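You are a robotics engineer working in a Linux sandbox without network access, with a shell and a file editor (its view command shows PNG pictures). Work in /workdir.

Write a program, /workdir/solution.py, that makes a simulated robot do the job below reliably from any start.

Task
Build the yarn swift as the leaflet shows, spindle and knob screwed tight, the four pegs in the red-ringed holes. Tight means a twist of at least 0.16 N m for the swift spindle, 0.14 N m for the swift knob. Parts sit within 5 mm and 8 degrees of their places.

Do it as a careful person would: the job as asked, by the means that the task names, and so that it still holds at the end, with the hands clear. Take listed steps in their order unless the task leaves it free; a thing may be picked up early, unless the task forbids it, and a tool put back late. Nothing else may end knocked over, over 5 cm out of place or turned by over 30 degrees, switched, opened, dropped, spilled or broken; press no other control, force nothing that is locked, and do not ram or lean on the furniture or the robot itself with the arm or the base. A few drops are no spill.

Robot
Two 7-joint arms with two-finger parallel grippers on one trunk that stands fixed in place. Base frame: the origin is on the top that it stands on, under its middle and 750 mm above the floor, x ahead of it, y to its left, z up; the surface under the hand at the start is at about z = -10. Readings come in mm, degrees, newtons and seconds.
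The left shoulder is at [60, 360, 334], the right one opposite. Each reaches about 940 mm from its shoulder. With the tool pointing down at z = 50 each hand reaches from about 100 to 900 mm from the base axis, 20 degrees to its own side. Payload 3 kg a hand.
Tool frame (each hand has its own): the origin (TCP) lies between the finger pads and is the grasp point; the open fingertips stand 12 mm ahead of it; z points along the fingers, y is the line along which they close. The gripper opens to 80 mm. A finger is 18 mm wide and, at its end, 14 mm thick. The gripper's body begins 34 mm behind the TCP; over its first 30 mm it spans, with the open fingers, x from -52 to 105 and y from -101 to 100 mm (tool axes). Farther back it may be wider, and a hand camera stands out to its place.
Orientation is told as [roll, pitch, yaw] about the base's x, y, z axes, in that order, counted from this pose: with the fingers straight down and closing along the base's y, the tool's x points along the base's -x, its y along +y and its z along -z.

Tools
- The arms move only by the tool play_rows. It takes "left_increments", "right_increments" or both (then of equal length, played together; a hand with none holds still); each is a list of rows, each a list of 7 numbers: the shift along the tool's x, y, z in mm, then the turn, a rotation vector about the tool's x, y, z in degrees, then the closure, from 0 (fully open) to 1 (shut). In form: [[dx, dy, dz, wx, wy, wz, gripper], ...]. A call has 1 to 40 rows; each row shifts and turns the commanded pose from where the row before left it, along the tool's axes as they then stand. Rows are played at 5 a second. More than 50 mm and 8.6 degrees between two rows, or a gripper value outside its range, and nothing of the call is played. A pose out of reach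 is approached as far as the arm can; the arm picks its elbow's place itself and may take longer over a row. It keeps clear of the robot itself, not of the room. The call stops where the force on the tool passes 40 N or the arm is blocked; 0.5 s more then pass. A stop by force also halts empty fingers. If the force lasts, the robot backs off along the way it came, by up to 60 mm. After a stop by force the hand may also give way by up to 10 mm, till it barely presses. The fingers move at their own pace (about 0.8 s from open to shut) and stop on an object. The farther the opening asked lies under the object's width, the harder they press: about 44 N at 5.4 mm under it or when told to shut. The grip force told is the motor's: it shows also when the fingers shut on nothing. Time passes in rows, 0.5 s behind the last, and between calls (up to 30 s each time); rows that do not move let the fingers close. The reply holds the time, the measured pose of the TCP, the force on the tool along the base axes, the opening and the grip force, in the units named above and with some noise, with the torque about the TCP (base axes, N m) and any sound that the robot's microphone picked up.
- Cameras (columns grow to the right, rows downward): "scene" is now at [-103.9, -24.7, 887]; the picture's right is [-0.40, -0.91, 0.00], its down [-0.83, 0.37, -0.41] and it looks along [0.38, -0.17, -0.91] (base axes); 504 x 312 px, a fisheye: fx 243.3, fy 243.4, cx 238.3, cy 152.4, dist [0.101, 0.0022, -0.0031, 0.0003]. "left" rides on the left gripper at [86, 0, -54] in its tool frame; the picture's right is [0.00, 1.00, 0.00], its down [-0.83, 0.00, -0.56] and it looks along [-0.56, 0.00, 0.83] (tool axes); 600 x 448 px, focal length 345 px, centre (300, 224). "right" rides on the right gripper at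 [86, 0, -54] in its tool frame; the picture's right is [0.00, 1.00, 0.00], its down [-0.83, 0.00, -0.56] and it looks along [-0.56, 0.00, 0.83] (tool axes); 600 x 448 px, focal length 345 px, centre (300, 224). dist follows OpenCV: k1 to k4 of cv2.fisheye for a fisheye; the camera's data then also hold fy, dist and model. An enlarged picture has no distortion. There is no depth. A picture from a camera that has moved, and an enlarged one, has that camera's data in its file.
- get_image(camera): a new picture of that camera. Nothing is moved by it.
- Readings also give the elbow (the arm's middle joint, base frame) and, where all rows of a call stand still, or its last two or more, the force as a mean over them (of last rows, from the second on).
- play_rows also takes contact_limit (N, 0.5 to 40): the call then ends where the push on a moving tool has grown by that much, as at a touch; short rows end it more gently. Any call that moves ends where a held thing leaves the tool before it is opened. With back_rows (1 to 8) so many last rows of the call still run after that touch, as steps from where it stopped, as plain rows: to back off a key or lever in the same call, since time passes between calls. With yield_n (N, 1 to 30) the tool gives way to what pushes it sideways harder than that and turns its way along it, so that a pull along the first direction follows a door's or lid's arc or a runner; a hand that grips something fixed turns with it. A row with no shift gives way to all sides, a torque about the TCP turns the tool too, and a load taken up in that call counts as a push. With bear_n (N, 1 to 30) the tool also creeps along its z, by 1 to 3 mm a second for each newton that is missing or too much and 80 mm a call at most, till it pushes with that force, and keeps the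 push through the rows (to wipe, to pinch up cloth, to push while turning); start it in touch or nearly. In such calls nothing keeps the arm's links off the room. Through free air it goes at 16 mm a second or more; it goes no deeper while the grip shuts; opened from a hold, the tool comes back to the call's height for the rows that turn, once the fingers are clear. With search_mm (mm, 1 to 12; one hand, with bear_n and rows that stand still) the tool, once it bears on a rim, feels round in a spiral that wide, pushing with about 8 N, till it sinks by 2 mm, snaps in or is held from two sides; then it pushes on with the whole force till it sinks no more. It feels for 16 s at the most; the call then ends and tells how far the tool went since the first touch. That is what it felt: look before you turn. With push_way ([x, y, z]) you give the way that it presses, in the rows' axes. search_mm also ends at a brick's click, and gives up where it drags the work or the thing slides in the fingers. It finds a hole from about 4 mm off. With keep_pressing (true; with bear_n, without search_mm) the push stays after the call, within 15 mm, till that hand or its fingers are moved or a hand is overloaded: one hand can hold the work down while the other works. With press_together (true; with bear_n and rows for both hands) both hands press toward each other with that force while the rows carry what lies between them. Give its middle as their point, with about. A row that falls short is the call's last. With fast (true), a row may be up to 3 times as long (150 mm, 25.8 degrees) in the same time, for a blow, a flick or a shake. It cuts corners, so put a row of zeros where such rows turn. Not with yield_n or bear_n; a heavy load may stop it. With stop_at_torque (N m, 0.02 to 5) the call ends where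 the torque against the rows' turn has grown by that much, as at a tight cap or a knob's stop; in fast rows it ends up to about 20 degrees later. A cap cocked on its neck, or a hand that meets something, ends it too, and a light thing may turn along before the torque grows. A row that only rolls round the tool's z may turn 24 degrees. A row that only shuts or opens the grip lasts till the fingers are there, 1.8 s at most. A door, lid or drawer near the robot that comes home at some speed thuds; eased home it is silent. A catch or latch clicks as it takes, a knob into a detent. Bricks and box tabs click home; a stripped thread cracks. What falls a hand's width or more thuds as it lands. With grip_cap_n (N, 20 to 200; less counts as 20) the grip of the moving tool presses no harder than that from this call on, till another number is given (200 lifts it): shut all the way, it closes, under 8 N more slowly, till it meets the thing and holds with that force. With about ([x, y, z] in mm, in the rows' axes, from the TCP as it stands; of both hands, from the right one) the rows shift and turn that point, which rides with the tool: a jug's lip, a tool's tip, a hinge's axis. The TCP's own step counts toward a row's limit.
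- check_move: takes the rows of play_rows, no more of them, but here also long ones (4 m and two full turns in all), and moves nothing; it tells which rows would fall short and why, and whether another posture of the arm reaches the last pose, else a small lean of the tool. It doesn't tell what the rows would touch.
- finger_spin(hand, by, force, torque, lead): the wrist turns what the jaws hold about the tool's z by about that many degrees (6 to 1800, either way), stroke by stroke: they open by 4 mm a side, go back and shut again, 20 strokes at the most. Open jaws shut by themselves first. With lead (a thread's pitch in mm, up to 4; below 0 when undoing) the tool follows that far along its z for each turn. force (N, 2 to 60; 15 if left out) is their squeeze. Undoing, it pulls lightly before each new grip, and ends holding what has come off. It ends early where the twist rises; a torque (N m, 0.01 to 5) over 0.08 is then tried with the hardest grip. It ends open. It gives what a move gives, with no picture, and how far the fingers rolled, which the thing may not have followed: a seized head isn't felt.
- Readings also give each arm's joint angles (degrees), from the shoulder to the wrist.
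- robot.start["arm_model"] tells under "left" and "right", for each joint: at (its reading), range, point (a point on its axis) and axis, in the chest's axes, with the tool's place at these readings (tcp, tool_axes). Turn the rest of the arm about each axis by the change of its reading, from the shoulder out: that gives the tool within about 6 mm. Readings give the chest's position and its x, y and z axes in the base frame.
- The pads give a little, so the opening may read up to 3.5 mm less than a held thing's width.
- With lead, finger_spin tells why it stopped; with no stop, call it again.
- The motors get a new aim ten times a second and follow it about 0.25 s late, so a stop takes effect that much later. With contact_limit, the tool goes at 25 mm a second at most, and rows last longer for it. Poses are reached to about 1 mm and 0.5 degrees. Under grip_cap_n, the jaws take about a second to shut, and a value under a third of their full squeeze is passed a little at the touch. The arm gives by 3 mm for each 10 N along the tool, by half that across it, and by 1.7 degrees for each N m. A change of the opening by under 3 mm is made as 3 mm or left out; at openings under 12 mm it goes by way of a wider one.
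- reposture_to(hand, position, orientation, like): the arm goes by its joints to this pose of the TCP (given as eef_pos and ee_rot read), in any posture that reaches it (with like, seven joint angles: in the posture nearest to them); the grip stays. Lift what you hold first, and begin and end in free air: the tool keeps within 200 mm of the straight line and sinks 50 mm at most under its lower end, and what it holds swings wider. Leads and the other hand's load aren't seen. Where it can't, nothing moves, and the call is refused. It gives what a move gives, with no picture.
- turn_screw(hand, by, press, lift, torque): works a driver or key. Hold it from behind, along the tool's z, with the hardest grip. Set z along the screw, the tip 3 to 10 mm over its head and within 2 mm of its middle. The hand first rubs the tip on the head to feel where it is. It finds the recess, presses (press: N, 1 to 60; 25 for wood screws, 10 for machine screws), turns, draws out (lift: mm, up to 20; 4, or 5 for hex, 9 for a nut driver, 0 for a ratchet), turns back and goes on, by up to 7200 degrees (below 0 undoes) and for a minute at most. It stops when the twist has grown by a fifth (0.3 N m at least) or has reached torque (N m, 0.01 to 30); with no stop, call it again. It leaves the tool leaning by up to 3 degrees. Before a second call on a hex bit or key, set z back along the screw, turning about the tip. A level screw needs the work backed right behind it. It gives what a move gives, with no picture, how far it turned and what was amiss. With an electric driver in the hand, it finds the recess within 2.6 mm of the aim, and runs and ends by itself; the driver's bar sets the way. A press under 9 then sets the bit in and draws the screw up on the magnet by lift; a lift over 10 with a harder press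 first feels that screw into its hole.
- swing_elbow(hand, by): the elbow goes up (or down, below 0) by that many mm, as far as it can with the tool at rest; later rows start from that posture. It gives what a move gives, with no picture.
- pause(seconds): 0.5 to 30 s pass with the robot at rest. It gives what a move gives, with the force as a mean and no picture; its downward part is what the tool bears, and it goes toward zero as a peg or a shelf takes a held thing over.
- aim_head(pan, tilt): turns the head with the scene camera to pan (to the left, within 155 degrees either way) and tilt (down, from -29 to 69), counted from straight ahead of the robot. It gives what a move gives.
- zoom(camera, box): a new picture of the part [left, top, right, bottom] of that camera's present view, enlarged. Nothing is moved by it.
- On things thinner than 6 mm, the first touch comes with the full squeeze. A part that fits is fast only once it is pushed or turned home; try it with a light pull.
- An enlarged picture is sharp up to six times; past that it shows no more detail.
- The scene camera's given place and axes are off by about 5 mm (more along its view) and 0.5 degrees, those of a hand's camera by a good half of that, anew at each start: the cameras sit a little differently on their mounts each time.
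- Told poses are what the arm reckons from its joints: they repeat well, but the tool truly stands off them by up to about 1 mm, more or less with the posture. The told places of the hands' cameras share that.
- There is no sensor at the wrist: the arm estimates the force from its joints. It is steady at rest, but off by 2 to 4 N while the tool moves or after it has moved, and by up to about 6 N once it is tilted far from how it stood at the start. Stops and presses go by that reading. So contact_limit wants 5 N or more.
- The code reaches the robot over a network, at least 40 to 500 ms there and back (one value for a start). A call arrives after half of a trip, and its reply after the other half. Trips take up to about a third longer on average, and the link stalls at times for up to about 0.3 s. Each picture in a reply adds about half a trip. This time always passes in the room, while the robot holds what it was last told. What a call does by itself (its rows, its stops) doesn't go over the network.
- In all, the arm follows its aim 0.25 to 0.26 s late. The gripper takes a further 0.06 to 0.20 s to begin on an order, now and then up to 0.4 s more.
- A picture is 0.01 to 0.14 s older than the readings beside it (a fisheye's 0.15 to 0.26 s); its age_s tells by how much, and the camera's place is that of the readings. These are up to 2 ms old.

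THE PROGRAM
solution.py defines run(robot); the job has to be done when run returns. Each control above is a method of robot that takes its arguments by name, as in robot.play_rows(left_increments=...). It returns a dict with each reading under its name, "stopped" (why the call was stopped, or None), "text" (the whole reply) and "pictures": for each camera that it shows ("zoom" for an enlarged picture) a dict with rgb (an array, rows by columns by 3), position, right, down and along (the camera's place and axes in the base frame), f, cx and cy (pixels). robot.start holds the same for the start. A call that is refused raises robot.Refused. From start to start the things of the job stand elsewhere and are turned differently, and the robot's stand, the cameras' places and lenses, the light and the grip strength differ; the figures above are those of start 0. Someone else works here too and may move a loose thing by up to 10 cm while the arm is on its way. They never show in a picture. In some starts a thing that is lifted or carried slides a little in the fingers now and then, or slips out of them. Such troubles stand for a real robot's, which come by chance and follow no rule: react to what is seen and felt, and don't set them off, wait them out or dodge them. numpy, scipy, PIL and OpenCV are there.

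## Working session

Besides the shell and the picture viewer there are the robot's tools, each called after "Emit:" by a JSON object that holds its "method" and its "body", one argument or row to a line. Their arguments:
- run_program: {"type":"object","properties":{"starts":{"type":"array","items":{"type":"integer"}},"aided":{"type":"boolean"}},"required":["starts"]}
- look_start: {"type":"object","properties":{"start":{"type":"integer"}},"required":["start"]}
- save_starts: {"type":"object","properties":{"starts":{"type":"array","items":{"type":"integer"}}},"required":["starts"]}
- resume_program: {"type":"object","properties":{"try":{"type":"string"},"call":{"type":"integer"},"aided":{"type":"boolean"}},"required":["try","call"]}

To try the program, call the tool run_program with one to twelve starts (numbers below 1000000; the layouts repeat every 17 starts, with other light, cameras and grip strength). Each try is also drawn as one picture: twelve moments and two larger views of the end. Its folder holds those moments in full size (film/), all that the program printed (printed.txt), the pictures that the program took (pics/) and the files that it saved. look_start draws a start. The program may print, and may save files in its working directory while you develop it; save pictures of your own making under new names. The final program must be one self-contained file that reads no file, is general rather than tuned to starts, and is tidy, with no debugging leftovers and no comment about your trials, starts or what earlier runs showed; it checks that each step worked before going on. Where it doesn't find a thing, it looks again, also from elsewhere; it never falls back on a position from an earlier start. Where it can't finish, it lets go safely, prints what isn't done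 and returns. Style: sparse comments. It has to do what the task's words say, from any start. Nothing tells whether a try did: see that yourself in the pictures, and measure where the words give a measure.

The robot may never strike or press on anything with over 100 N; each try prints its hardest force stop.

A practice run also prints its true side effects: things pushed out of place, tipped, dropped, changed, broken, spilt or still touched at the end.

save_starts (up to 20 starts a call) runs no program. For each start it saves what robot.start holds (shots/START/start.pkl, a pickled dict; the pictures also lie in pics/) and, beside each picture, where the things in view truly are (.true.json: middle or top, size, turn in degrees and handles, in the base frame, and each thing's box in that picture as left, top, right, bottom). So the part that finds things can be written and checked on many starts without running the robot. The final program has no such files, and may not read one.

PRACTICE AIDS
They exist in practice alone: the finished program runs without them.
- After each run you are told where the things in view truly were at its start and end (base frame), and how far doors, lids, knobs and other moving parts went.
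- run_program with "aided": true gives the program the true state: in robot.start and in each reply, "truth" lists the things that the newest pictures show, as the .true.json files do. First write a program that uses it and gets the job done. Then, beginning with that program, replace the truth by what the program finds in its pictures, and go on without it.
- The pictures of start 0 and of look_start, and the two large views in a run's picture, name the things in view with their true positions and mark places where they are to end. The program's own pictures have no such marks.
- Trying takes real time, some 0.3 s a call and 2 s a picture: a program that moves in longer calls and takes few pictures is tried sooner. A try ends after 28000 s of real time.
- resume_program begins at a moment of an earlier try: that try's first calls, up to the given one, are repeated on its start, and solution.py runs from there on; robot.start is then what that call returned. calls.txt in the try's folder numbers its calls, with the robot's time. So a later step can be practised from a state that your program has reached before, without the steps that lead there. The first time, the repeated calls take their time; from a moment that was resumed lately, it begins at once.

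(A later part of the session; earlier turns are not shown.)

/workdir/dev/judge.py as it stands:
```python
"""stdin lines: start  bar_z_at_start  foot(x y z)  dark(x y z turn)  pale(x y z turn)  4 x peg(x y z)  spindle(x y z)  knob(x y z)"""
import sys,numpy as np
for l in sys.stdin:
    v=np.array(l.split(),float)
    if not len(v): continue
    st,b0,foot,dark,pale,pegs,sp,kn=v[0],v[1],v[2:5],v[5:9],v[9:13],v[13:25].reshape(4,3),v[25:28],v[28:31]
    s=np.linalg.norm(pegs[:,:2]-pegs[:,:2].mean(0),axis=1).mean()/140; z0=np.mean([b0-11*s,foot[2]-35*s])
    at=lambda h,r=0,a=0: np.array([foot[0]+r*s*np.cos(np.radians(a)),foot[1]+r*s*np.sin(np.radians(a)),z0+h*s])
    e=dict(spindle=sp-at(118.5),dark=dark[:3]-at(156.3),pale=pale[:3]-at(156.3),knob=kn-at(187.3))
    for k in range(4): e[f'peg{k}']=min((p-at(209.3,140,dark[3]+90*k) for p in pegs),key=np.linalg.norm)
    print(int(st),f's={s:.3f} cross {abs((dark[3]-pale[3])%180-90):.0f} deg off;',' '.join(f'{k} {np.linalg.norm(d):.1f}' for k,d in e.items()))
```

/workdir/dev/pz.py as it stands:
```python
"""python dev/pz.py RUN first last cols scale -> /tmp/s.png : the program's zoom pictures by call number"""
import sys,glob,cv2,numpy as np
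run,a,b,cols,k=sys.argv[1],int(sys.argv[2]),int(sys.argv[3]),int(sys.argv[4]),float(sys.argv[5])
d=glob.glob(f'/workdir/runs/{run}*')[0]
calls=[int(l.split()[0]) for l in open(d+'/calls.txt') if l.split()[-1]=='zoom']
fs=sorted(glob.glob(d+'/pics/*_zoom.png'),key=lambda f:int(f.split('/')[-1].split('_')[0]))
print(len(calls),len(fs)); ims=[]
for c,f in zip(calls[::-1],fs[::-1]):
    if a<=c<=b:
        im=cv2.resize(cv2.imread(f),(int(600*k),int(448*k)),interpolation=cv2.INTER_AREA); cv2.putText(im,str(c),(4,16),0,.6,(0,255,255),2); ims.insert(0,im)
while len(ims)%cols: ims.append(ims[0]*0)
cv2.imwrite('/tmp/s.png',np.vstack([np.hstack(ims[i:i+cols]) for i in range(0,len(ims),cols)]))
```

View /tmp/e.png

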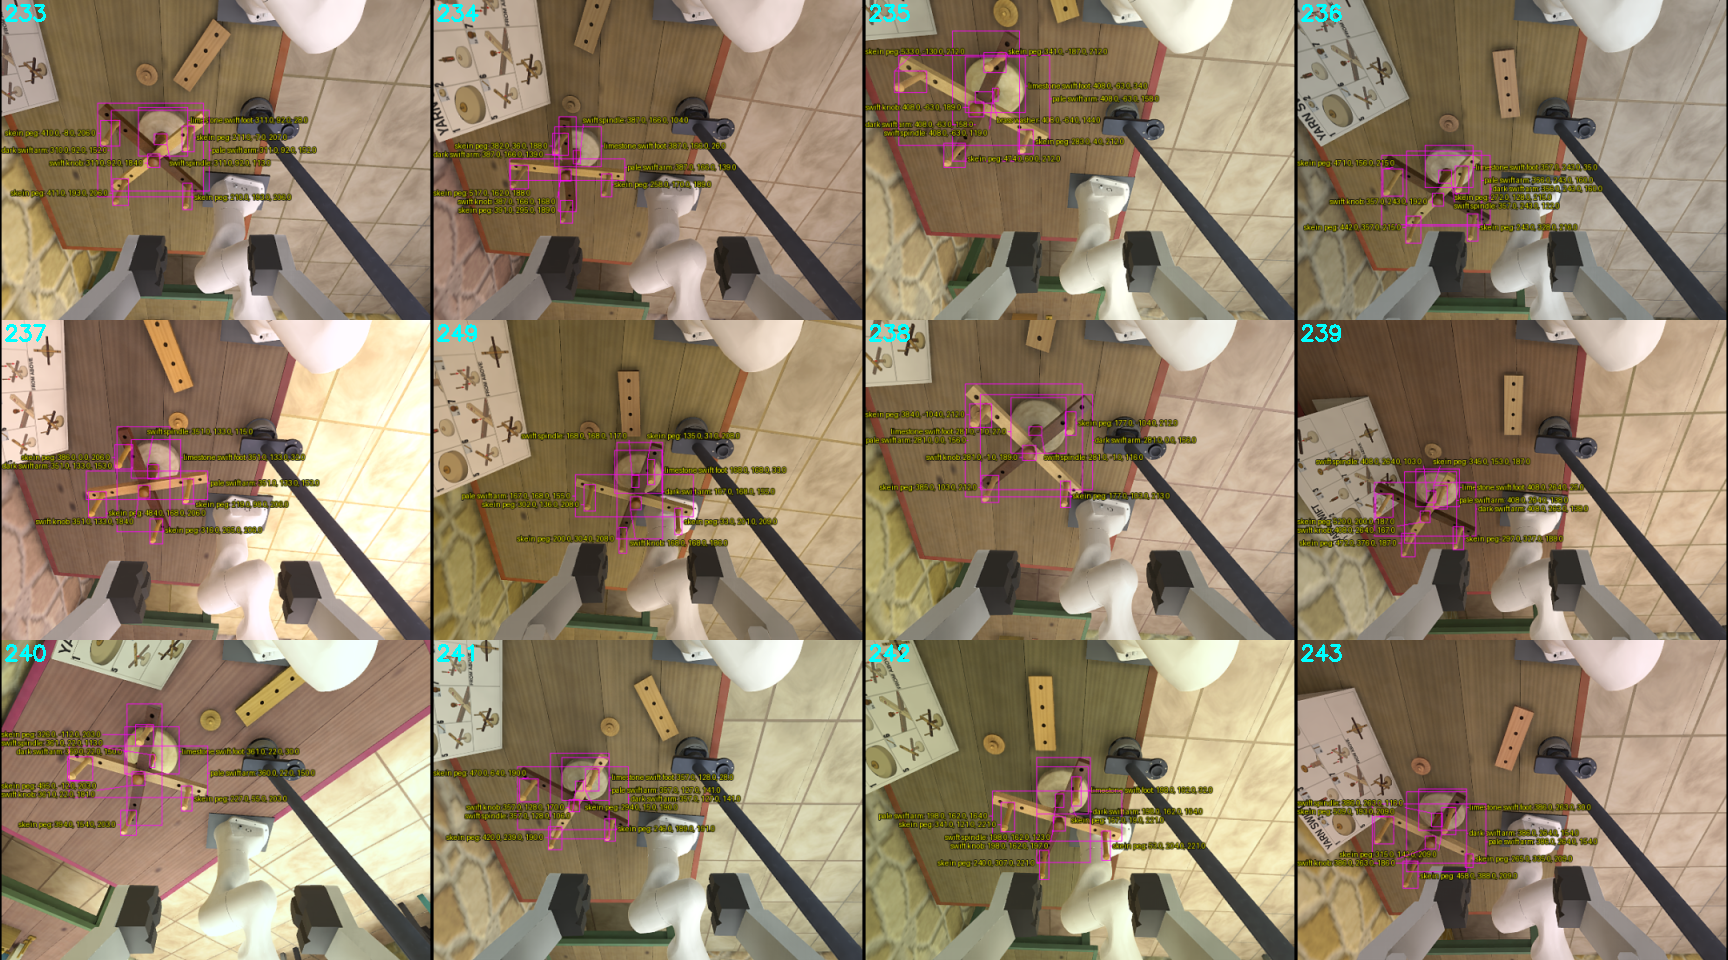

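View /tmp/s.png

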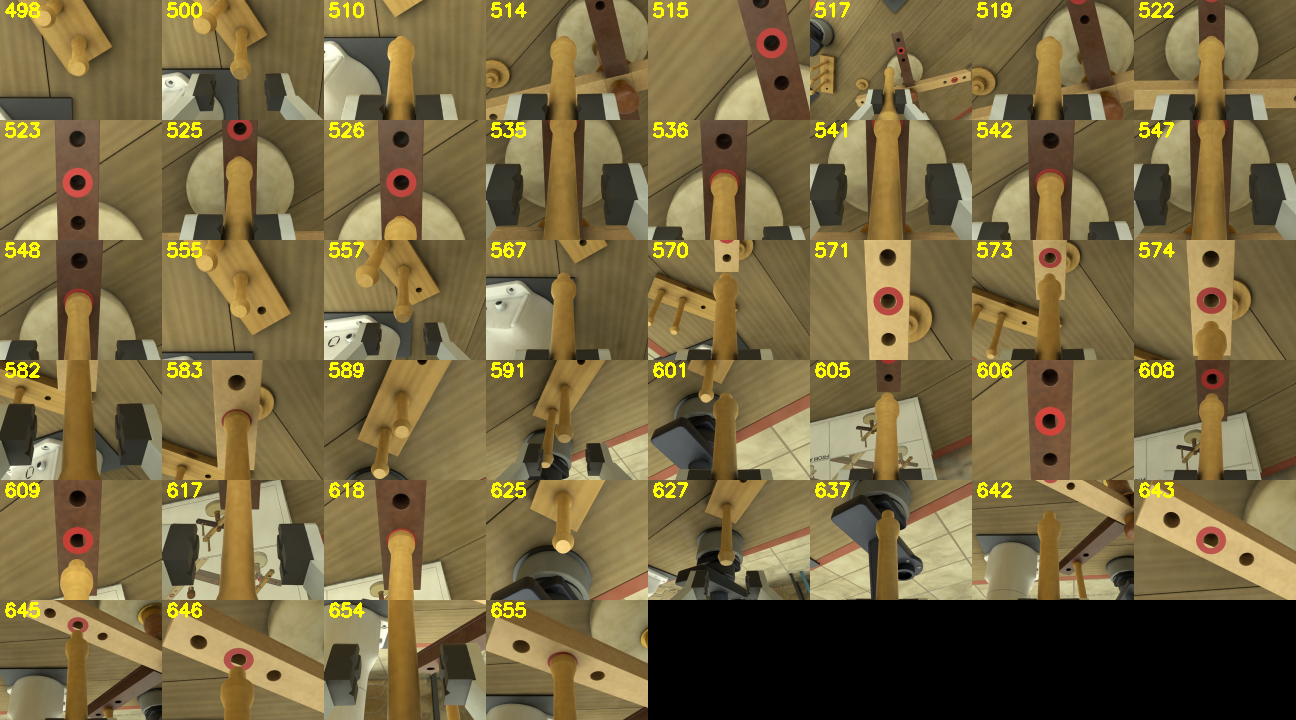

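Emit:
{"method": "run_program", "body": {
  "starts": [244,245,246,247,248,250]
}}

```text
start 244: the program ran to its end; ended at 1138 s after 633 calls; force stops 0; side effects: none; picture: runs/071_start244/film.png
truly, at the start (base frame, mm): limestone swift foot middle [259.0, -221.0, 28.0], turned 83.0 degrees; brass washer middle [385.0, -436.0, 20.0], turned -90.0 degrees; dark swift arm middle [359.0, -64.0, 5.0], turned 8.0 degrees; pale swift arm middle [251.0, 56.0, 5.0], turned -167.0 degrees; skein peg middle [277.0, -528.0, 56.0], turned -119.0 degrees; swift spindle middle [453.0, -250.0, 12.0], turned 175.0 degrees; swift knob middle [448.0, -554.0, 12.0], turned -109.0 degrees; washer block middle [385.0, -436.0, 10.0], turned -90.0 degrees; peg block middle [241.0, -593.0, 4.0], turned -119.0 degrees; leaflet middle [721.0, -360.0, 133.0], turned -81.0 degrees
truly, at the end (base frame, mm): limestone swift foot middle [258.0, -221.0, 28.0], turned 83.0 degrees; brass washer middle [259.0, -220.0, 136.0], turned -59.0 degrees; dark swift arm middle [259.0, -220.0, 149.0], turned -1.0 degrees; pale swift arm middle [259.0, -220.0, 149.0], turned 89.0 degrees; skein peg middle [257.0, -359.0, 202.0], turned -88.0 degrees; skein peg middle [121.0, -219.0, 202.0], turned -1.0 degrees; skein peg middle [262.0, -83.0, 202.0], turned 59.0 degrees; skein peg middle [395.0, -222.0, 202.0], turned -150.0 degrees; swift spindle middle [258.0, -221.0, 111.0], turned -173.0 degrees; swift knob middle [258.0, -221.0, 180.0], turned 75.0 degrees
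The spindle is tight: it withstands 0.24 N m.
The knob is tight: it withstands 0.19 N m.
The swift is built.

start 245: the program ran to its end; ended at 1013 s after 616 calls; force stops 0; side effects: none; picture: runs/071_start245/film.png
truly, at the start (base frame, mm): limestone swift foot middle [171.0, 53.0, 30.0], turned 6.0 degrees; brass washer middle [440.0, 65.0, 21.0], turned -124.0 degrees; dark swift arm middle [420.0, 254.0, 5.0], turned -4.0 degrees; pale swift arm middle [405.0, 406.0, 5.0], turned 22.0 degrees; skein peg middle [214.0, -151.0, 60.0], turned -96.0 degrees; skein peg middle [208.0, -204.0, 60.0], turned -96.0 degrees; skein peg middle [202.0, -256.0, 60.0], turned -96.0 degrees; skein peg middle [196.0, -308.0, 60.0], turned -96.0 degrees; swift spindle middle [440.0, -122.0, 12.0], turned -88.0 degrees; swift knob middle [442.0, -262.0, 12.0], turned -101.0 degrees; leaflet middle [626.0, -53.0, 120.0], turned -81.0 degrees; washer block middle [440.0, 65.0, 10.0], turned -124.0 degrees; peg block middle [205.0, -230.0, 4.0], turned -96.0 degrees
truly, at the end (base frame, mm): limestone swift foot middle [171.0, 53.0, 30.0], turned 6.0 degrees; dark swift arm middle [170.0, 53.0, 158.0], turned 165.0 degrees; pale swift arm middle [171.0, 52.0, 158.0], turned -105.0 degrees; skein peg middle [30.0, 90.0, 214.0], turned -22.0 degrees; skein peg middle [134.0, -88.0, 214.0], turned -24.0 degrees; skein peg middle [311.0, 15.0, 214.0], turned 12.0 degrees; skein peg middle [208.0, 195.0, 214.0], turned -142.0 degrees; swift spindle middle [171.0, 53.0, 118.0], turned 159.0 degrees; swift knob middle [171.0, 53.0, 190.0], turned 22.0 degrees
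The spindle is tight: it withstands 0.26 N m.
The knob is tight: it withstands 0.32 N m.
The swift is built.

start 246: the program ran to its end; ended at 1033 s after 581 calls; force stops 0; side effects: none; picture: runs/071_start246/film.png
truly, at the start (base frame, mm): limestone swift foot middle [325.0, 18.0, 35.0], turned -12.0 degrees; brass washer middle [365.0, -145.0, 26.0], turned -87.0 degrees; dark swift arm middle [374.0, 189.0, 10.0], turned -7.0 degrees; pale swift arm middle [494.0, 312.0, 10.0], turned 10.0 degrees; skein peg middle [267.0, -263.0, 63.0], turned -101.0 degrees; skein peg middle [257.0, -313.0, 63.0], turned -101.0 degrees; skein peg middle [248.0, -363.0, 63.0], turned -101.0 degrees; skein peg middle [238.0, -413.0, 63.0], turned -101.0 degrees; swift spindle middle [424.0, -255.0, 18.0], turned -167.0 degrees; swift knob middle [86.0, -188.0, 18.0], turned 7.0 degrees; leaflet middle [624.0, -361.0, 136.0], turned -90.0 degrees; peg block middle [253.0, -338.0, 10.0], turned -101.0 degrees; washer block middle [365.0, -145.0, 16.0], turned -87.0 degrees
truly, at the end (base frame, mm): limestone swift foot middle [325.0, 18.0, 35.0], turned -12.0 degrees; brass washer middle [325.0, 18.0, 144.0], turned -53.0 degrees; dark swift arm middle [324.0, 19.0, 158.0], turned -107.0 degrees; pale swift arm middle [324.0, 18.0, 158.0], turned 163.0 degrees; skein peg middle [365.0, 152.0, 212.0], turned 31.0 degrees; skein peg middle [191.0, 58.0, 212.0], turned -27.0 degrees; skein peg middle [285.0, -116.0, 212.0], turned -149.0 degrees; skein peg middle [459.0, -22.0, 211.0], turned -180.0 degrees; swift spindle middle [325.0, 18.0, 119.0], turned 68.0 degrees; swift knob middle [325.0, 18.0, 189.0], turned 102.0 degrees
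The spindle is tight: it withstands 0.20 N m.
The knob is tight: it withstands 0.24 N m.
The swift is built.

start 247: the program ran to its end; ended at 1047 s after 664 calls; force stops 0; side effects: none; picture: runs/071_start247/film.png
truly, at the start (base frame, mm): limestone swift foot middle [505.0, 81.0, 25.0], turned 179.0 degrees; brass washer middle [394.0, -140.0, 16.0], turned -83.0 degrees; dark swift arm middle [530.0, 217.0, 1.0], turned -1.0 degrees; pale swift arm middle [444.0, 388.0, 1.0], turned 20.0 degrees; skein peg middle [172.0, -148.0, 52.0], turned -91.0 degrees; skein peg middle [170.0, -197.0, 52.0], turned -91.0 degrees; skein peg middle [169.0, -246.0, 52.0], turned -91.0 degrees; skein peg middle [168.0, -295.0, 52.0], turned -91.0 degrees; swift spindle middle [245.0, -28.0, 8.0], turned 0.0 degrees; swift knob middle [231.0, 125.0, 8.0], turned 145.0 degrees; leaflet middle [629.0, -290.0, 132.0], turned -87.0 degrees; washer block middle [394.0, -140.0, 6.0], turned -83.0 degrees
truly, at the end (base frame, mm): limestone swift foot middle [504.0, 81.0, 25.0], turned 179.0 degrees; dark swift arm middle [504.0, 80.0, 144.0], turned 163.0 degrees; pale swift arm middle [504.0, 81.0, 144.0], turned -107.0 degrees; skein peg middle [373.0, 119.0, 196.0], turned 16.0 degrees; skein peg middle [466.0, -49.0, 197.0], turned -139.0 degrees; skein peg middle [635.0, 41.0, 196.0], turned -20.0 degrees; skein peg middle [543.0, 213.0, 196.0], turned -134.0 degrees; swift spindle middle [504.0, 81.0, 107.0], turned 101.0 degrees; swift knob middle [504.0, 81.0, 175.0], turned 117.0 degrees
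The spindle is tight: it withstands 0.32 N m.
The knob is tight: it withstands 0.23 N m.
Trying again: the peg is gone.
The swift is built.

start 248: the program ran to its end; ended at 1324 s after 782 calls; force stops 0; side effects: none; picture: runs/071_start248/film.png
truly, at the start (base frame, mm): limestone swift foot middle [225.0, 212.0, 27.0], turned -93.0 degrees; brass washer middle [485.0, -2.0, 18.0], turned -95.0 degrees; dark swift arm middle [416.0, 453.0, 3.0], turned -8.0 degrees; pale swift arm middle [446.0, 313.0, 3.0], turned -6.0 degrees; skein peg middle [169.0, -24.0, 55.0], turned -95.0 degrees; skein peg middle [165.0, -74.0, 55.0], turned -95.0 degrees; skein peg middle [161.0, -125.0, 55.0], turned -95.0 degrees; skein peg middle [156.0, -175.0, 55.0], turned -95.0 degrees; swift spindle middle [441.0, 158.0, 10.0], turned 68.0 degrees; swift knob middle [337.0, -8.0, 10.0], turned -145.0 degrees; washer block middle [485.0, -2.0, 8.0], turned -95.0 degrees; leaflet middle [635.0, -274.0, 116.0], turned -108.0 degrees
truly, at the end (base frame, mm): limestone swift foot middle [225.0, 212.0, 27.0], turned -93.0 degrees; dark swift arm middle [224.0, 213.0, 150.0], turned -89.0 degrees; pale swift arm middle [224.0, 213.0, 150.0], turned -179.0 degrees; skein peg middle [364.0, 214.0, 204.0], turned 123.0 degrees; skein peg middle [223.0, 353.0, 204.0], turned -155.0 degrees; skein peg middle [85.0, 211.0, 204.0], turned 147.0 degrees; skein peg middle [226.0, 73.0, 204.0], turned 147.0 degrees; swift spindle middle [225.0, 212.0, 112.0], turned -32.0 degrees; swift knob middle [225.0, 212.0, 181.0], turned -112.0 degrees
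The spindle is tight: it withstands 0.21 N m.
Trying again: the pale arm slipped out.
The knob is tight: it withstands 0.19 N m.
Trying again: the right hand did not get through.
Trying again: the right hand did not get through.
Trying again: the peg has moved.
Trying again: the peg is gone.
The swift is built.

start 250: the program ran to its end; ended at 1173 s after 626 calls; force stops 0; side effects: none; picture: runs/071_start250/film.png
truly, at the start (base frame, mm): limestone swift foot middle [311.0, 92.0, 28.0], turned -90.0 degrees; brass washer middle [360.0, -97.0, 18.0], turned -81.0 degrees; dark swift arm middle [322.0, 238.0, 3.0], turned -6.0 degrees; pale swift arm middle [544.0, 364.0, 3.0], turned 4.0 degrees; skein peg middle [239.0, -98.0, 56.0], turned -122.0 degrees; skein peg middle [211.0, -141.0, 56.0], turned -122.0 degrees; skein peg middle [184.0, -185.0, 56.0], turned -122.0 degrees; skein peg middle [156.0, -228.0, 56.0], turned -122.0 degrees; swift spindle middle [464.0, -187.0, 10.0], turned 93.0 degrees; swift knob middle [539.0, 60.0, 10.0], turned -107.0 degrees; leaflet middle [740.0, -191.0, 118.0], turned -91.0 degrees; washer block middle [360.0, -97.0, 8.0], turned -81.0 degrees
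truly, at the end (base frame, mm): limestone swift foot middle [311.0, 92.0, 28.0], turned -90.0 degrees; dark swift arm middle [311.0, 92.0, 152.0], turned -45.0 degrees; pale swift arm middle [311.0, 92.0, 152.0], turned -135.0 degrees; skein peg middle [210.0, 192.0, 206.0], turned 164.0 degrees; skein peg middle [411.0, 192.0, 206.0], turned 102.0 degrees; skein peg middle [211.0, -9.0, 206.0], turned -18.0 degrees; skein peg middle [411.0, -7.0, 206.0], turned -138.0 degrees; swift spindle middle [311.0, 92.0, 113.0], turned -12.0 degrees; swift knob middle [311.0, 92.0, 184.0], turned -17.0 degrees
The spindle is tight: it withstands 0.27 N m.
Trying again: the left hand did not get through.
The knob is tight: it withstands 0.26 N m.
The swift is built.
```

```bash
cd /workdir && cmp solution.py dev/solution_069.py && python dev/judge.py <<'EOF'
244 5 258 -221 28 259 -220 149 -1 259 -220 149 89 257 -359 202 121 -219 202 262 -83 202 395 -222 202 258 -221 111 258 -221 180
245 5 171 53 30 170 53 158 165 171 52 158 -105 30 90 214 134 -88 214 311 15 214 208 195 214 171 53 118 171 53 190
246 10 325 18 35 324 19 158 -107 324 18 158 163 365 152 212 191 58 212 285 -116 212 459 -22 211 325 18 119 325 18 189
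247 1 504 81 25 504 80 144 163 504 81 144 -107 373 119 196 466 -49 197 635 41 196 543 213 196 504 81 107 504 81 175
248 3 225 212 27 224 213 150 -89 224 213 150 -179 364 214 204 223 353 204 85 211 204 226 73 204 225 212 112 225 212 181
250 3 311 92 28 311 92 152 -45 311 92 152 -135 210 192 206 411 192 206 211 -9 206 411 -7 206 311 92 113 311 92 184
EOF
sed -n 520,782p runs/071_start248/calls.txt | awk '{printf "%s:%s:%s ", $1,$2,substr($4,1,1)} END{print ""}' | fold -w 220; python dev/pz.py 071_start248 520 782 9 .27
```

```text
244 s=0.982 cross 0 deg off; spindle 0.7 dark 2.1 pale 2.1 knob 2.1 peg0 2.9 peg1 3.0 peg2 2.6 peg3 2.9
245 s=1.042 cross 0 deg off; spindle 1.0 dark 1.9 pale 1.9 knob 1.3 peg0 2.5 peg1 2.5 peg2 2.6 peg3 2.8
246 s=0.999 cross 0 deg off; spindle 1.1 dark 2.7 pale 2.6 knob 2.4 peg0 3.5 peg1 2.6 peg2 3.5 peg3 3.5
247 s=0.976 cross 0 deg off; spindle 0.8 dark 1.4 pale 0.9 knob 1.7 peg0 2.3 peg1 3.0 peg2 1.3 peg3 2.0
248 s=0.998 cross 0 deg off; spindle 1.7 dark 2.4 pale 2.4 knob 2.0 peg0 3.4 peg1 3.1 peg2 3.3 peg3 3.4
250 s=1.011 cross 0 deg off; spindle 0.9 dark 1.7 pale 1.7 knob 2.3 peg0 2.4 peg1 2.1 peg2 2.3 peg3 2.3
520:830.6:p 521:830.7:z 522:831.9:p 523:832.9:p 524:833.9:p 525:836.6:p 526:837.6:p 527:838.6:p 528:840.2:p 529:841.8:p 530:844.4:p 531:844.5:z 532:846.9:r 533:848.8:r 534:850.8:r 535:851.6:p 536:851.7:z 537:851.9:z 538:
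854.5:p 539:855.3:p 540:856.1:p 541:857.5:p 542:858.9:p 543:859.0:z 544:861.8:r 545:862.8:p 546:862.9:z 547:863.1:z 548:865.9:p 549:866.7:p 550:867.5:p 551:868.9:p 552:870.3:p 553:902.5:r 554:905.3:r 555:906.1:p 556:912.
1:p 557:915.5:p 558:918.7:p 559:920.1:p 560:921.5:p 561:924.1:p 562:938.5:p 563:942.2:r 564:943.0:p 565:943.1:z 566:943.3:z 567:950.8:z 568:964.8:p 569:966.6:r 570:967.4:p 571:967.5:z 572:973.2:p 573:973.3:z 574:974.4:p 
575:975.4:p 576:976.4:p 577:979.2:p 578:980.2:p 579:981.2:p 580:982.8:p 581:984.4:p 582:987.0:p 583:987.1:z 584:990.1:r 585:992.1:r 586:992.9:p 587:993.0:z 588:993.2:z 589:997.0:p 590:997.1:z 591:997.3:z 592:999.7:p 593:
1000.7:p 594:1001.7:p 595:1005.7:p 596:1009.3:p 597:1011.5:p 598:1012.9:p 599:1013.0:z 600:1013.5:z 601:1016.0:p 602:1017.6:p 603:1028.1:p 604:1030.7:r 605:1032.6:r 606:1034.5:r 607:1036.4:r 608:1038.3:r 609:1039.1:p 610
:1039.2:z 611:1045.6:p 612:1045.7:z 613:1046.8:p 614:1047.8:p 615:1048.8:p 616:1051.9:p 617:1052.9:p 618:1053.9:p 619:1055.5:p 620:1057.1:p 621:1059.7:p 622:1059.8:z 623:1062.0:r 624:1063.9:r 625:1065.9:r 626:1067.9:r 62
7:1068.7:p 628:1068.8:z 629:1069.1:z 630:1072.8:p 631:1072.9:z 632:1073.1:z 633:1075.6:p 634:1076.6:p 635:1077.6:p 636:1081.6:p 637:1085.2:p 638:1087.4:p 639:1088.6:p 640:1088.7:z 641:1089.2:z 642:1091.7:p 643:1093.3:p 6
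44:1097.3:p 645:1099.1:r 646:1100.9:r 647:1101.7:p 648:1103.5:r 649:1105.2:r 650:1106.0:p 651:1106.1:z 652:1111.9:p 653:1112.0:z 654:1113.1:p 655:1114.1:p 656:1115.1:p 657:1117.8:p 658:1118.8:p 659:1119.8:p 660:1121.5:p 
661:1123.0:p 662:1125.7:p 663:1125.8:z 664:1130.0:r 665:1130.8:p 666:1130.9:z 667:1131.1:z 668:1134.7:p 669:1134.8:z 670:1135.0:z 671:1137.2:p 672:1138.2:p 673:1139.1:p 674:1143.0:p 675:1146.4:p 676:1148.2:p 677:1149.4:p
 678:1149.5:z 679:1150.0:z 680:1152.4:p 681:1154.0:p 682:1156.9:p 683:1163.7:r 684:1164.5:p 685:1164.6:z 686:1164.9:z 687:1171.1:z 688:1175.1:r 689:1175.9:p 690:1176.0:z 691:1186.4:r 692:1187.2:p 693:1187.3:z 694:1187.6:
z 695:1193.1:z 696:1193.3:z 697:1195.0:r 698:1196.5:r 699:1198.1:r 700:1198.9:p 701:1200.0:a 702:1200.1:g 703:1200.2:z 704:1200.4:z 705:1200.6:z 706:1200.8:z 707:1200.9:z 708:1201.1:z 709:1201.2:z 710:1217.9:r 711:1219.7
:r 712:1221.4:r 713:1222.2:p 714:1222.5:z 715:1226.2:p 716:1228.0:r 717:1229.8:r 718:1231.5:r 719:1232.3:p 720:1234.0:r 721:1235.5:r 722:1237.0:r 723:1237.8:p 724:1238.0:z 725:1244.4:p 726:1244.5:z 727:1245.7:p 728:1246.
7:p 729:1247.7:p 730:1249.7:p 731:1250.7:p 732:1251.7:p 733:1253.3:p 734:1254.5:p 735:1257.3:p 736:1257.4:z 737:1257.6:z 738:1260.4:r 739:1262.0:r 740:1262.8:p 741:1264.0:p 742:1265.8:r 743:1267.5:r 744:1268.3:p 745:1268
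.4:z 746:1270.7:p 747:1271.7:p 748:1272.7:p 749:1272.8:z 750:1273.0:z 751:1276.2:p 752:1277.2:p 753:1278.2:p 754:1279.8:p 755:1281.0:p 756:1282.4:p 757:1284.3:r 758:1286.0:r 759:1286.8:p 760:1286.9:z 761:1290.0:r 762:129
3.0:r 763:1293.9:p 764:1294.0:z 765:1294.2:z 766:1297.9:p 767:1298.0:z 768:1298.2:z 769:1300.4:p 770:1301.4:p 771:1302.4:p 772:1306.4:p 773:1310.0:p 774:1312.0:p 775:1313.4:p 776:1313.5:z 777:1314.0:z 778:1316.4:p 779:13
18.0:p 780:1320.4:r 781:1322.7:r 782:1323.5:p 
173 173
```

View /tmp/s.png

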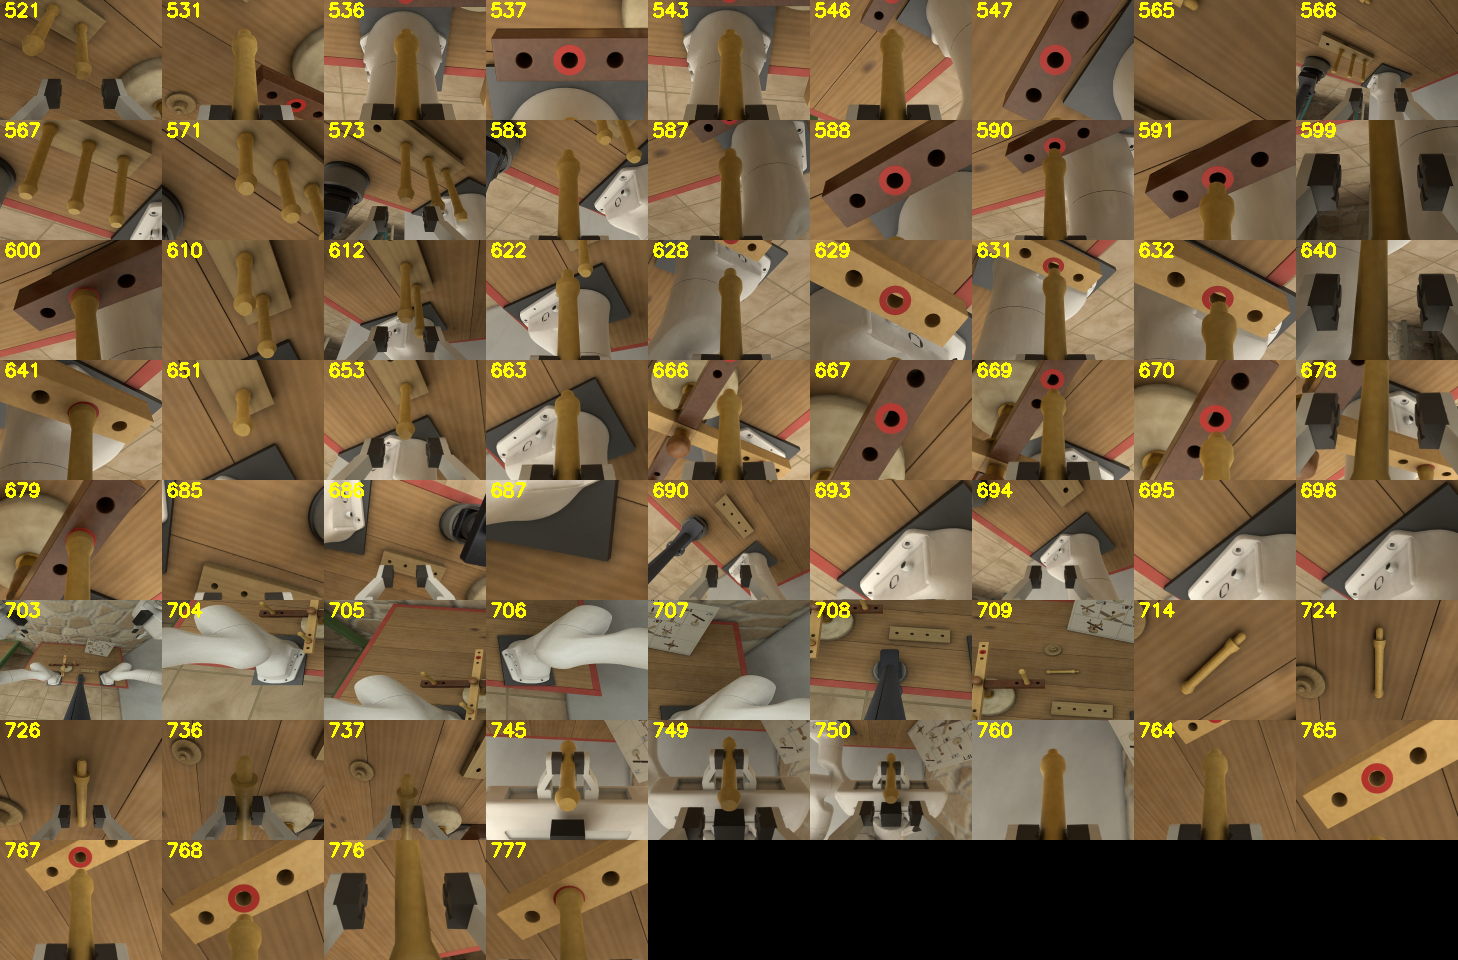

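```bash
cd /workdir && python dev/pz.py 071_start247 470 664 9 .27 && cp /tmp/s.png /tmp/a.png && python dev/pz.py 071_start250 225 420 9 .27; sed -n 225,420p runs/071_start250/calls.txt | awk '{printf "%s:%s:%s ", $1,$2,substr($4,1,1)} END{print ""}' | fold -w 220
```

```text
137 137
139 139
225:395.2:p 226:397.1:p 227:400.6:p 228:402.1:p 229:405.6:p 230:405.9:z 231:407.6:p 232:408.9:p 233:410.2:p 234:411.7:p 235:414.3:p 236:419.4:p 237:421.6:p 238:425.1:p 239:426.8:p 240:427.8:p 241:428.9:p 242:429.9:p 243:
431.0:p 244:432.7:p 245:434.7:p 246:436.4:p 247:439.0:p 248:441.5:r 249:442.6:p 250:442.9:z 251:450.0:p 252:450.3:z 253:451.9:p 254:453.2:p 255:454.4:p 256:456.5:p 257:457.9:p 258:459.2:p 259:461.1:p 260:462.6:p 261:465.
6:p 262:466.0:z 263:470.7:r 264:471.8:p 265:472.1:z 266:472.7:z 267:474.8:p 268:475.2:z 269:475.8:z 270:478.5:p 271:479.8:p 272:481.1:p 273:488.4:p 274:490.0:p 275:490.4:z 276:493.4:p 277:494.9:p 278:526.5:p 279:530.8:r 
280:531.9:p 281:532.2:z 282:539.2:p 283:539.5:z 284:541.1:p 285:542.3:p 286:543.6:p 287:545.8:p 288:547.0:p 289:548.3:p 290:550.2:p 291:551.7:p 292:554.8:p 293:555.1:z 294:557.2:r 295:558.3:p 296:558.7:z 297:559.2:z 298:
560.6:z 299:563.5:p 300:563.9:z 301:564.4:z 302:568.8:p 303:570.1:p 304:571.4:p 305:578.2:p 306:579.9:p 307:580.3:z 308:583.0:p 309:584.6:p 310:586.4:p 311:588.5:r 312:590.5:r 313:591.6:p 314:593.6:r 315:595.4:r 316:597.
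3:r 317:598.4:p 318:598.8:z 319:605.8:p 320:606.2:z 321:607.7:p 322:609.0:p 323:610.3:p 324:612.5:p 325:613.7:p 326:615.0:p 327:616.8:p 328:618.3:p 329:621.4:p 330:621.8:z 331:624.1:r 332:626.2:r 333:627.3:p 334:627.6:z 
335:628.2:z 336:631.3:p 337:631.6:z 338:632.2:z 339:636.7:p 340:638.0:p 341:639.3:p 342:646.1:p 343:647.9:p 344:648.2:z 345:650.9:p 346:652.5:p 347:654.6:p 348:656.8:r 349:657.9:p 350:658.2:z 351:665.0:p 352:665.4:z 353:
666.9:p 354:668.2:p 355:669.5:p 356:671.8:p 357:673.0:p 358:674.3:p 359:676.1:p 360:677.8:p 361:680.9:p 362:681.2:z 363:684.7:r 364:685.7:p 365:686.2:z 366:686.7:z 367:690.9:p 368:691.3:z 369:691.9:z 370:695.3:p 371:697.
0:p 372:698.2:p 373:699.5:p 374:701.7:p 375:703.1:p 376:704.4:p 377:705.6:p 378:707.3:p 379:708.8:p 380:711.1:p 381:711.4:z 382:712.0:z 383:713.1:z 384:718.3:r 385:719.4:p 386:719.8:z 387:720.3:z 388:724.5:p 389:724.9:z 
390:725.5:z 391:731.3:p 392:733.0:p 393:734.2:p 394:735.4:p 395:737.5:p 396:739.4:p 397:740.7:p 398:747.9:p 399:749.9:p 400:751.1:p 401:754.8:p 402:755.2:z 403:756.8:p 404:758.1:p 405:759.3:p 406:760.8:p 407:762.7:p 408:
766.2:p 409:768.3:p 410:771.8:p 411:772.2:z 412:773.9:p 413:775.1:p 414:776.4:p 415:777.9:p 416:779.8:p 417:783.2:p 418:785.3:p 419:788.8:p 420:789.1:z 
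```

View /tmp/a.png

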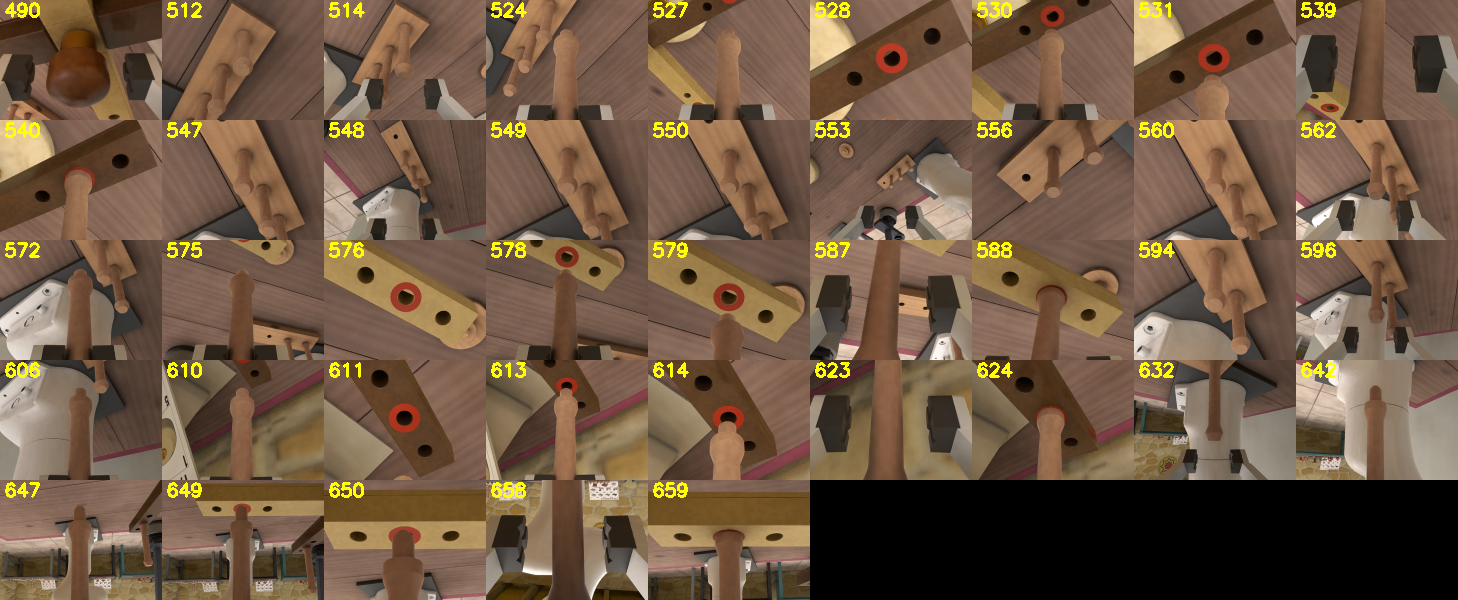

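View /tmp/s.png

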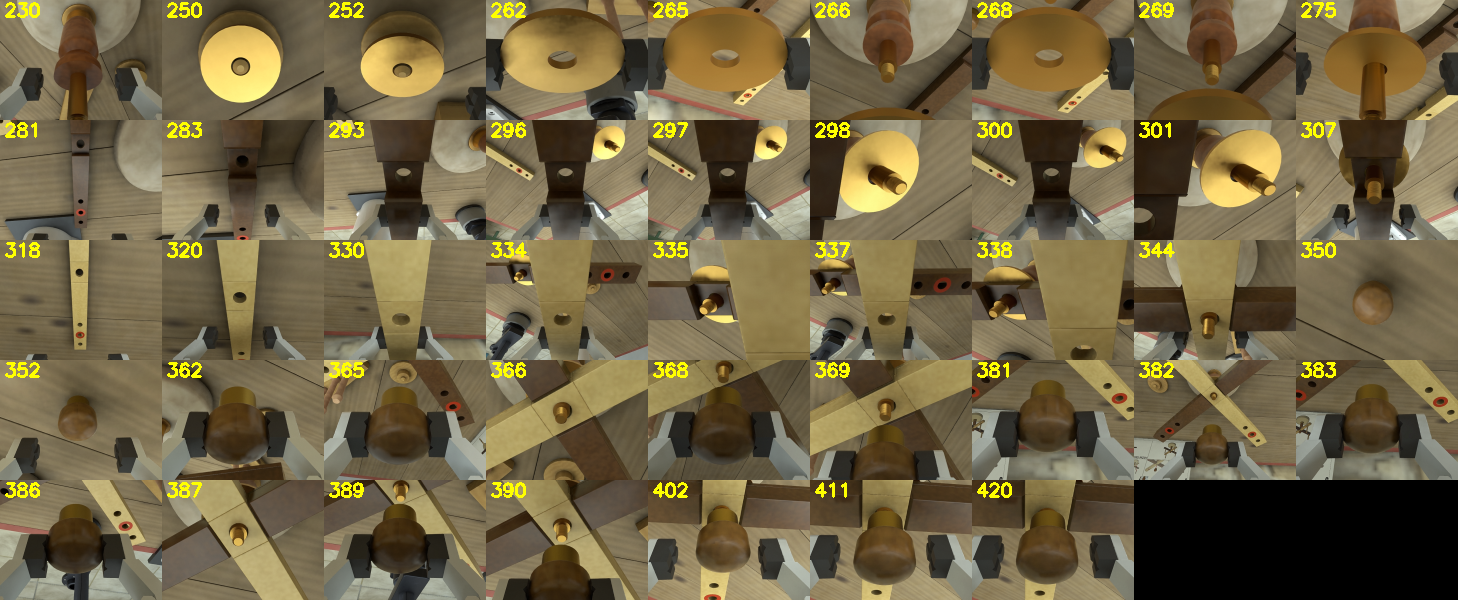

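```bash
cd /workdir && cat dev/aid.py | head -80; cat > solution.py <<'EOF'
def run(robot):
    print(robot.start['text'][:1500])
EOF
```

```text
def true_things(truth):
    """Poses from the practice truth."""
    out=[]; s=None
    for t in truth:
        if 'arm' in t['name'] and t['tilt']<3: s=t['size'][0]/380
    if s is None:
        s=[t['size'][0]/170 for t in truth if 'foot' in t['name']][0]
    for t in truth:
        n=t['name']; c=np.array(t['centre'],float)
        kind={'limestone swift foot':'foot','brass washer':'washer','dark swift arm':'dark arm','pale swift arm':'pale arm','skein peg':'peg','swift spindle':'spindle','swift knob':'knob','leaflet':'leaflet'}.get(n)
        if kind is None: continue
        sh=SHAPES[kind]
        if kind=='leaflet':
            k=t['size'][0]/426
            out.append(Thing(kind,kind,shift(c[0],c[1],t['foot_top_z'][0])@spin(Z,t['yaw'])@shift(0,-t['size'][1]/2,0),k)); continue
        L=22 if 'arm' in kind else sh.h[-1]
        if t['tilt']>60 and 'arm' not in kind: T=shift(c)@spin(Z,t['yaw']+180)@spin(Y,90)@shift(0,0,-L*s/2)
        else: T=shift(c)@spin(Z,t['yaw'])@shift(0,0,-L*s/2)
        out.append(Thing(kind,{'washer':'washer on block','peg':'peg in block'}.get(kind,kind) if t['tilt']<20 and c[2]<100 else kind,T,s))
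    return out,s
def layout(i):
    T={}
    for j in [i%17]+[k for k in (17,28,34,45,51,62) if k%17==i%17]:
        for f in sorted(glob.glob(f'/workdir/shots/{j}/pics/*.true.json')):
            for t in json.load(open(f))['things']:
                if not any(u['name']==t['name'] and norm(np.subtract(u['centre'],t['centre']))<10 for u in T.values()): T[len(T)]=t
    if i%17==10: T[99]=dict(name='leaflet',centre=[635,-274,116],size=[398,182,251],yaw=-108,tilt=0,foot_top_z=[-9,242])
    return list(T.values())

def spy_on(c):
    """Saves every enlarged picture with the readings beside it."""
    import os; os.makedirs('d',exist_ok=True)
    call=c.call
    def spy(name,**k):
        r=call(name,**k); spy.calls+=1
        if 'truth' in r: spy.truth=r['truth']
        if name in('zoom','get_image'):
            p=dict(r['pictures']['zoom' if name=='zoom' else k['camera']]); p['rgb']=cv2.imencode('.png',p['rgb'])[1]
            pickle.dump(dict(pic=p,name=name,args=k,tag=spy.tag,readings={a:b for a,b in c.readings.items() if a not in('pictures','truth')},truth=r.get('truth')),open(f'd/{spy.calls:04d}.pkl','wb'))
        return r
    spy.calls=0; spy.tag=''; c.call=spy
    return spy
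def shot(f):
    e=pickle.load(open(f,'rb')); e['pic']['rgb']=cv2.imdecode(e['pic']['rgb'],1); return e
class Replay:
    """Stands in for the robot: gives back the saved pictures of a collecting run in their order."""
    class Refused(Exception): pass
    def __init__(self,run):
        self.shots=[shot(f) for f in sorted(glob.glob(f'/workdir/runs/{run}/d/*.pkl'))]; self.i=0
        self.start=dict(pickle.load(open('/workdir/shots/0/start.pkl','rb')))
        self.truth=[e['truth'] for e in self.shots if e['name']=='get_image'][0]
    def cell(self):
        c=Cell(self); c.readings=self.shots[0]['readings']; c.park=lambda:None; return c
    def aim_head(self,**k): return {}
    def next(self,key):
        self.i+=1; return {'pictures':{key:self.shots[self.i-1]['pic']}}
    def get_image(self,camera): return self.next(camera)
    def zoom(self,**k): return self.next('zoom')
def rgb_of(v):
    mix=np.array([[.33,.33,.33],[.8,-.8,0],[.3,.3,-.6]]); return np.clip(v.colours@inv(mix).T*115,0,255).astype(np.uint8)

def snapshot(self):
    return dict(things=[dict(vars(t)) for t in self.things],built=[self.things.index(t) for t in self.built],
        plain={k:v for k,v in vars(self).items() if k not in('robot','readings','things','built','arms','spy','call','leave_stand','mirages','threaded')},threaded=self.things.index(self.threaded) if self.threaded else None,
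        readings={a:b for a,b in self.readings.items() if a not in('pictures','truth')},
        arms=[dict(mount=a.mount,mount_error=a.mount_error,hold=a.hold,closure=a.closure,trail=a.trail,grip=a.grip and tuple(a.grip),load=self.things.index(a.load) if a.load else None) for a in self.arms])
def restore(job,S):
    job.things=[]
    for d in S['things']:
        t=Thing.__new__(Thing); t.misses=0; vars(t).update(d); job.things.append(t)
    job.built=[job.things[i] for i in S['built']]; vars(job).update(S['plain']); job.threaded=None if S.get('threaded') is None else job.things[S['threaded']]
    for a,d in zip(job.arms,S['arms']):
        vars(a).update(d); a.grip=d['grip'] and Grip(*d['grip']); a.load=None if d['load'] is None else job.things[d['load']]
def state_at(run,call):
    """The job's state as the given call returned and just before the next one."""
    return pickle.load(open(glob.glob(f'/workdir/runs/{run}*/s/{call:04d}.pkl')[0],'rb'))
class Dead:
    class Refused(Exception): pass
    start=None
def offline(run,call):
```

Emit:
{"method": "resume_program", "body": {
  "try": "071_start250",
  "call": 376
}}

```text
start 250: the program ran to its end; ended at 705 s after 0 calls; force stops 0; side effects: swift knob is still touched; picture: runs/072_start250/film.png
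truly, at the start (base frame, mm): limestone swift foot middle [311.0, 92.0, 28.0], turned -90.0 degrees; brass washer middle [360.0, -97.0, 18.0], turned -81.0 degrees; dark swift arm middle [322.0, 238.0, 3.0], turned -6.0 degrees; pale swift arm middle [544.0, 364.0, 3.0], turned 4.0 degrees; skein peg middle [239.0, -98.0, 56.0], turned -122.0 degrees; skein peg middle [211.0, -141.0, 56.0], turned -122.0 degrees; skein peg middle [184.0, -185.0, 56.0], turned -122.0 degrees; skein peg middle [156.0, -228.0, 56.0], turned -122.0 degrees; swift spindle middle [464.0, -187.0, 10.0], turned 93.0 degrees; swift knob middle [539.0, 60.0, 10.0], turned -107.0 degrees; leaflet middle [740.0, -191.0, 118.0], turned -91.0 degrees; washer block middle [360.0, -97.0, 8.0], turned -81.0 degrees
truly, at the end (base frame, mm): limestone swift foot middle [311.0, 92.0, 28.0], turned -90.0 degrees; dark swift arm middle [312.0, 92.0, 152.0], turned -45.0 degrees; pale swift arm middle [312.0, 92.0, 152.0], turned -135.0 degrees; skein peg middle [239.0, -98.0, 56.0], turned -122.0 degrees; skein peg middle [211.0, -141.0, 56.0], turned -122.0 degrees; skein peg middle [184.0, -185.0, 56.0], turned -122.0 degrees; skein peg middle [156.0, -228.0, 56.0], turned -122.0 degrees; swift spindle middle [311.0, 92.0, 113.0], turned -12.0 degrees; swift knob middle [311.0, 92.0, 191.0], turned 48.0 degrees; washer block middle [360.0, -97.0, 8.0], turned -81.0 degrees; peg block middle [197.0, -163.0, 3.0], turned -122.0 degrees
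time: 704.4
left_eef_pos: [311.9, 92.2, 202.4]
left_ee_rot: [-0.2, -0.1, 3.9]
left_wrist_force: [-1.9, 0.2, 2.7]
left_torque: [0.05, -0.11, 0.06]
left_finger_gap: 31.2
left_gripper_force: 24.6
left_joint angles: [31.7, -19.5, 16.5, 160.5, 8.8, 38.3, 44.2]
left_elbow: [22.0, 355.9, 658.0]
right_eef_pos: [165.1, -234.2, 718.8]
right_ee_rot: [0.0, 0.2, 95.0]
right_wrist_force: [-2.0, 1.5, -0.9]
right_torque: [-0.13, -0.02, 0.04]
right_finger_gap: 52.6
right_gripper_force: 0.1
right_joint angles: [48.9, -44.9, 0.4, 94.9, 0.2, 130.1, -45.7]
right_elbow: [-49.0, -484.0, 615.8]
left joints allow a turn about the tool's z of: [300.0, -110.0]
chest position: [-0.0, -0.1, 334.0]
chest axes: [[1.0, 0.0, 0.0], [0.0, 1.0, 0.0], [0.0, 0.0, 1.0]]
head pan, tilt: [0.1, 68.1]
stopped in row 2 (left hand): the force on the tool changed by as much as was asked; the commanded pose now lies on the row's line, as far along as the tool got
```

Emit:
{"method": "resume_program", "body": {
  "try": "071_start248",
  "call": 538
}}

```text
start 248: the program ran to its end; ended at 855 s after 0 calls; force stops 0; side effects: swift peg0 is still touched; picture: runs/073_start248/film.png
truly, at the start (base frame, mm): limestone swift foot middle [225.0, 212.0, 27.0], turned -93.0 degrees; brass washer middle [485.0, -2.0, 18.0], turned -95.0 degrees; dark swift arm middle [416.0, 453.0, 3.0], turned -8.0 degrees; pale swift arm middle [446.0, 313.0, 3.0], turned -6.0 degrees; skein peg middle [169.0, -24.0, 55.0], turned -95.0 degrees; skein peg middle [165.0, -74.0, 55.0], turned -95.0 degrees; skein peg middle [161.0, -125.0, 55.0], turned -95.0 degrees; skein peg middle [156.0, -175.0, 55.0], turned -95.0 degrees; swift spindle middle [441.0, 158.0, 10.0], turned 68.0 degrees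; swift knob middle [337.0, -8.0, 10.0], turned -145.0 degrees; washer block middle [485.0, -2.0, 8.0], turned -95.0 degrees; leaflet middle [635.0, -274.0, 116.0], turned -108.0 degrees
truly, at the end (base frame, mm): limestone swift foot middle [225.0, 212.0, 27.0], turned -93.0 degrees; brass washer middle [225.0, 212.0, 136.0], turned 55.0 degrees; dark swift arm middle [224.0, 212.0, 150.0], turned -90.0 degrees; pale swift arm middle [224.0, 212.0, 150.0], turned 180.0 degrees; skein peg middle [226.0, 353.0, 265.0], turned 55.0 degrees; skein peg middle [165.0, -74.0, 55.0], turned -95.0 degrees; skein peg middle [161.0, -125.0, 55.0], turned -95.0 degrees; skein peg middle [156.0, -175.0, 55.0], turned -95.0 degrees; swift spindle middle [225.0, 212.0, 112.0], turned -32.0 degrees; swift knob middle [225.0, 212.0, 181.0], turned -112.0 degrees
time: 854.5
left_eef_pos: [165.4, 234.3, 719.0]
left_ee_rot: [0.0, 0.1, -95.1]
left_wrist_force: [-0.2, 1.1, 1.4]
left_torque: [-0.04, -0.09, -0.05]
left_finger_gap: 52.5
left_gripper_force: 0.0
left_joint angles: [49.3, -44.9, 0.2, 94.9, 0.1, 130.1, -45.5]
left_elbow: [-47.8, 484.9, 615.8]
right_eef_pos: [226.4, 352.7, 296.6]
right_ee_rot: [0.1, -0.7, 179.4]
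right_wrist_force: [-0.7, -0.6, -1.2]
right_torque: [0.11, -0.24, -0.11]
right_finger_gap: 13.2
right_gripper_force: 28.5
right_joint angles: [75.1, 36.3, 2.3, 71.1, -0.7, 72.8, -102.2]
right_elbow: [121.8, -114.1, 540.0]
right hand out of reach, approached as far as the arm can: row 2 (row 2: the arm would meet the other arm; short by 20.0 mm and 0.0 degrees)
right joints allow a turn about the tool's z of: [0.0, -10.0]
chest position: [0.1, 0.0, 334.0]
chest axes: [[1.0, 0.0, 0.0], [0.0, 1.0, 0.0], [0.0, 0.0, 1.0]]
head pan, tilt: [0.0, 68.0]
```

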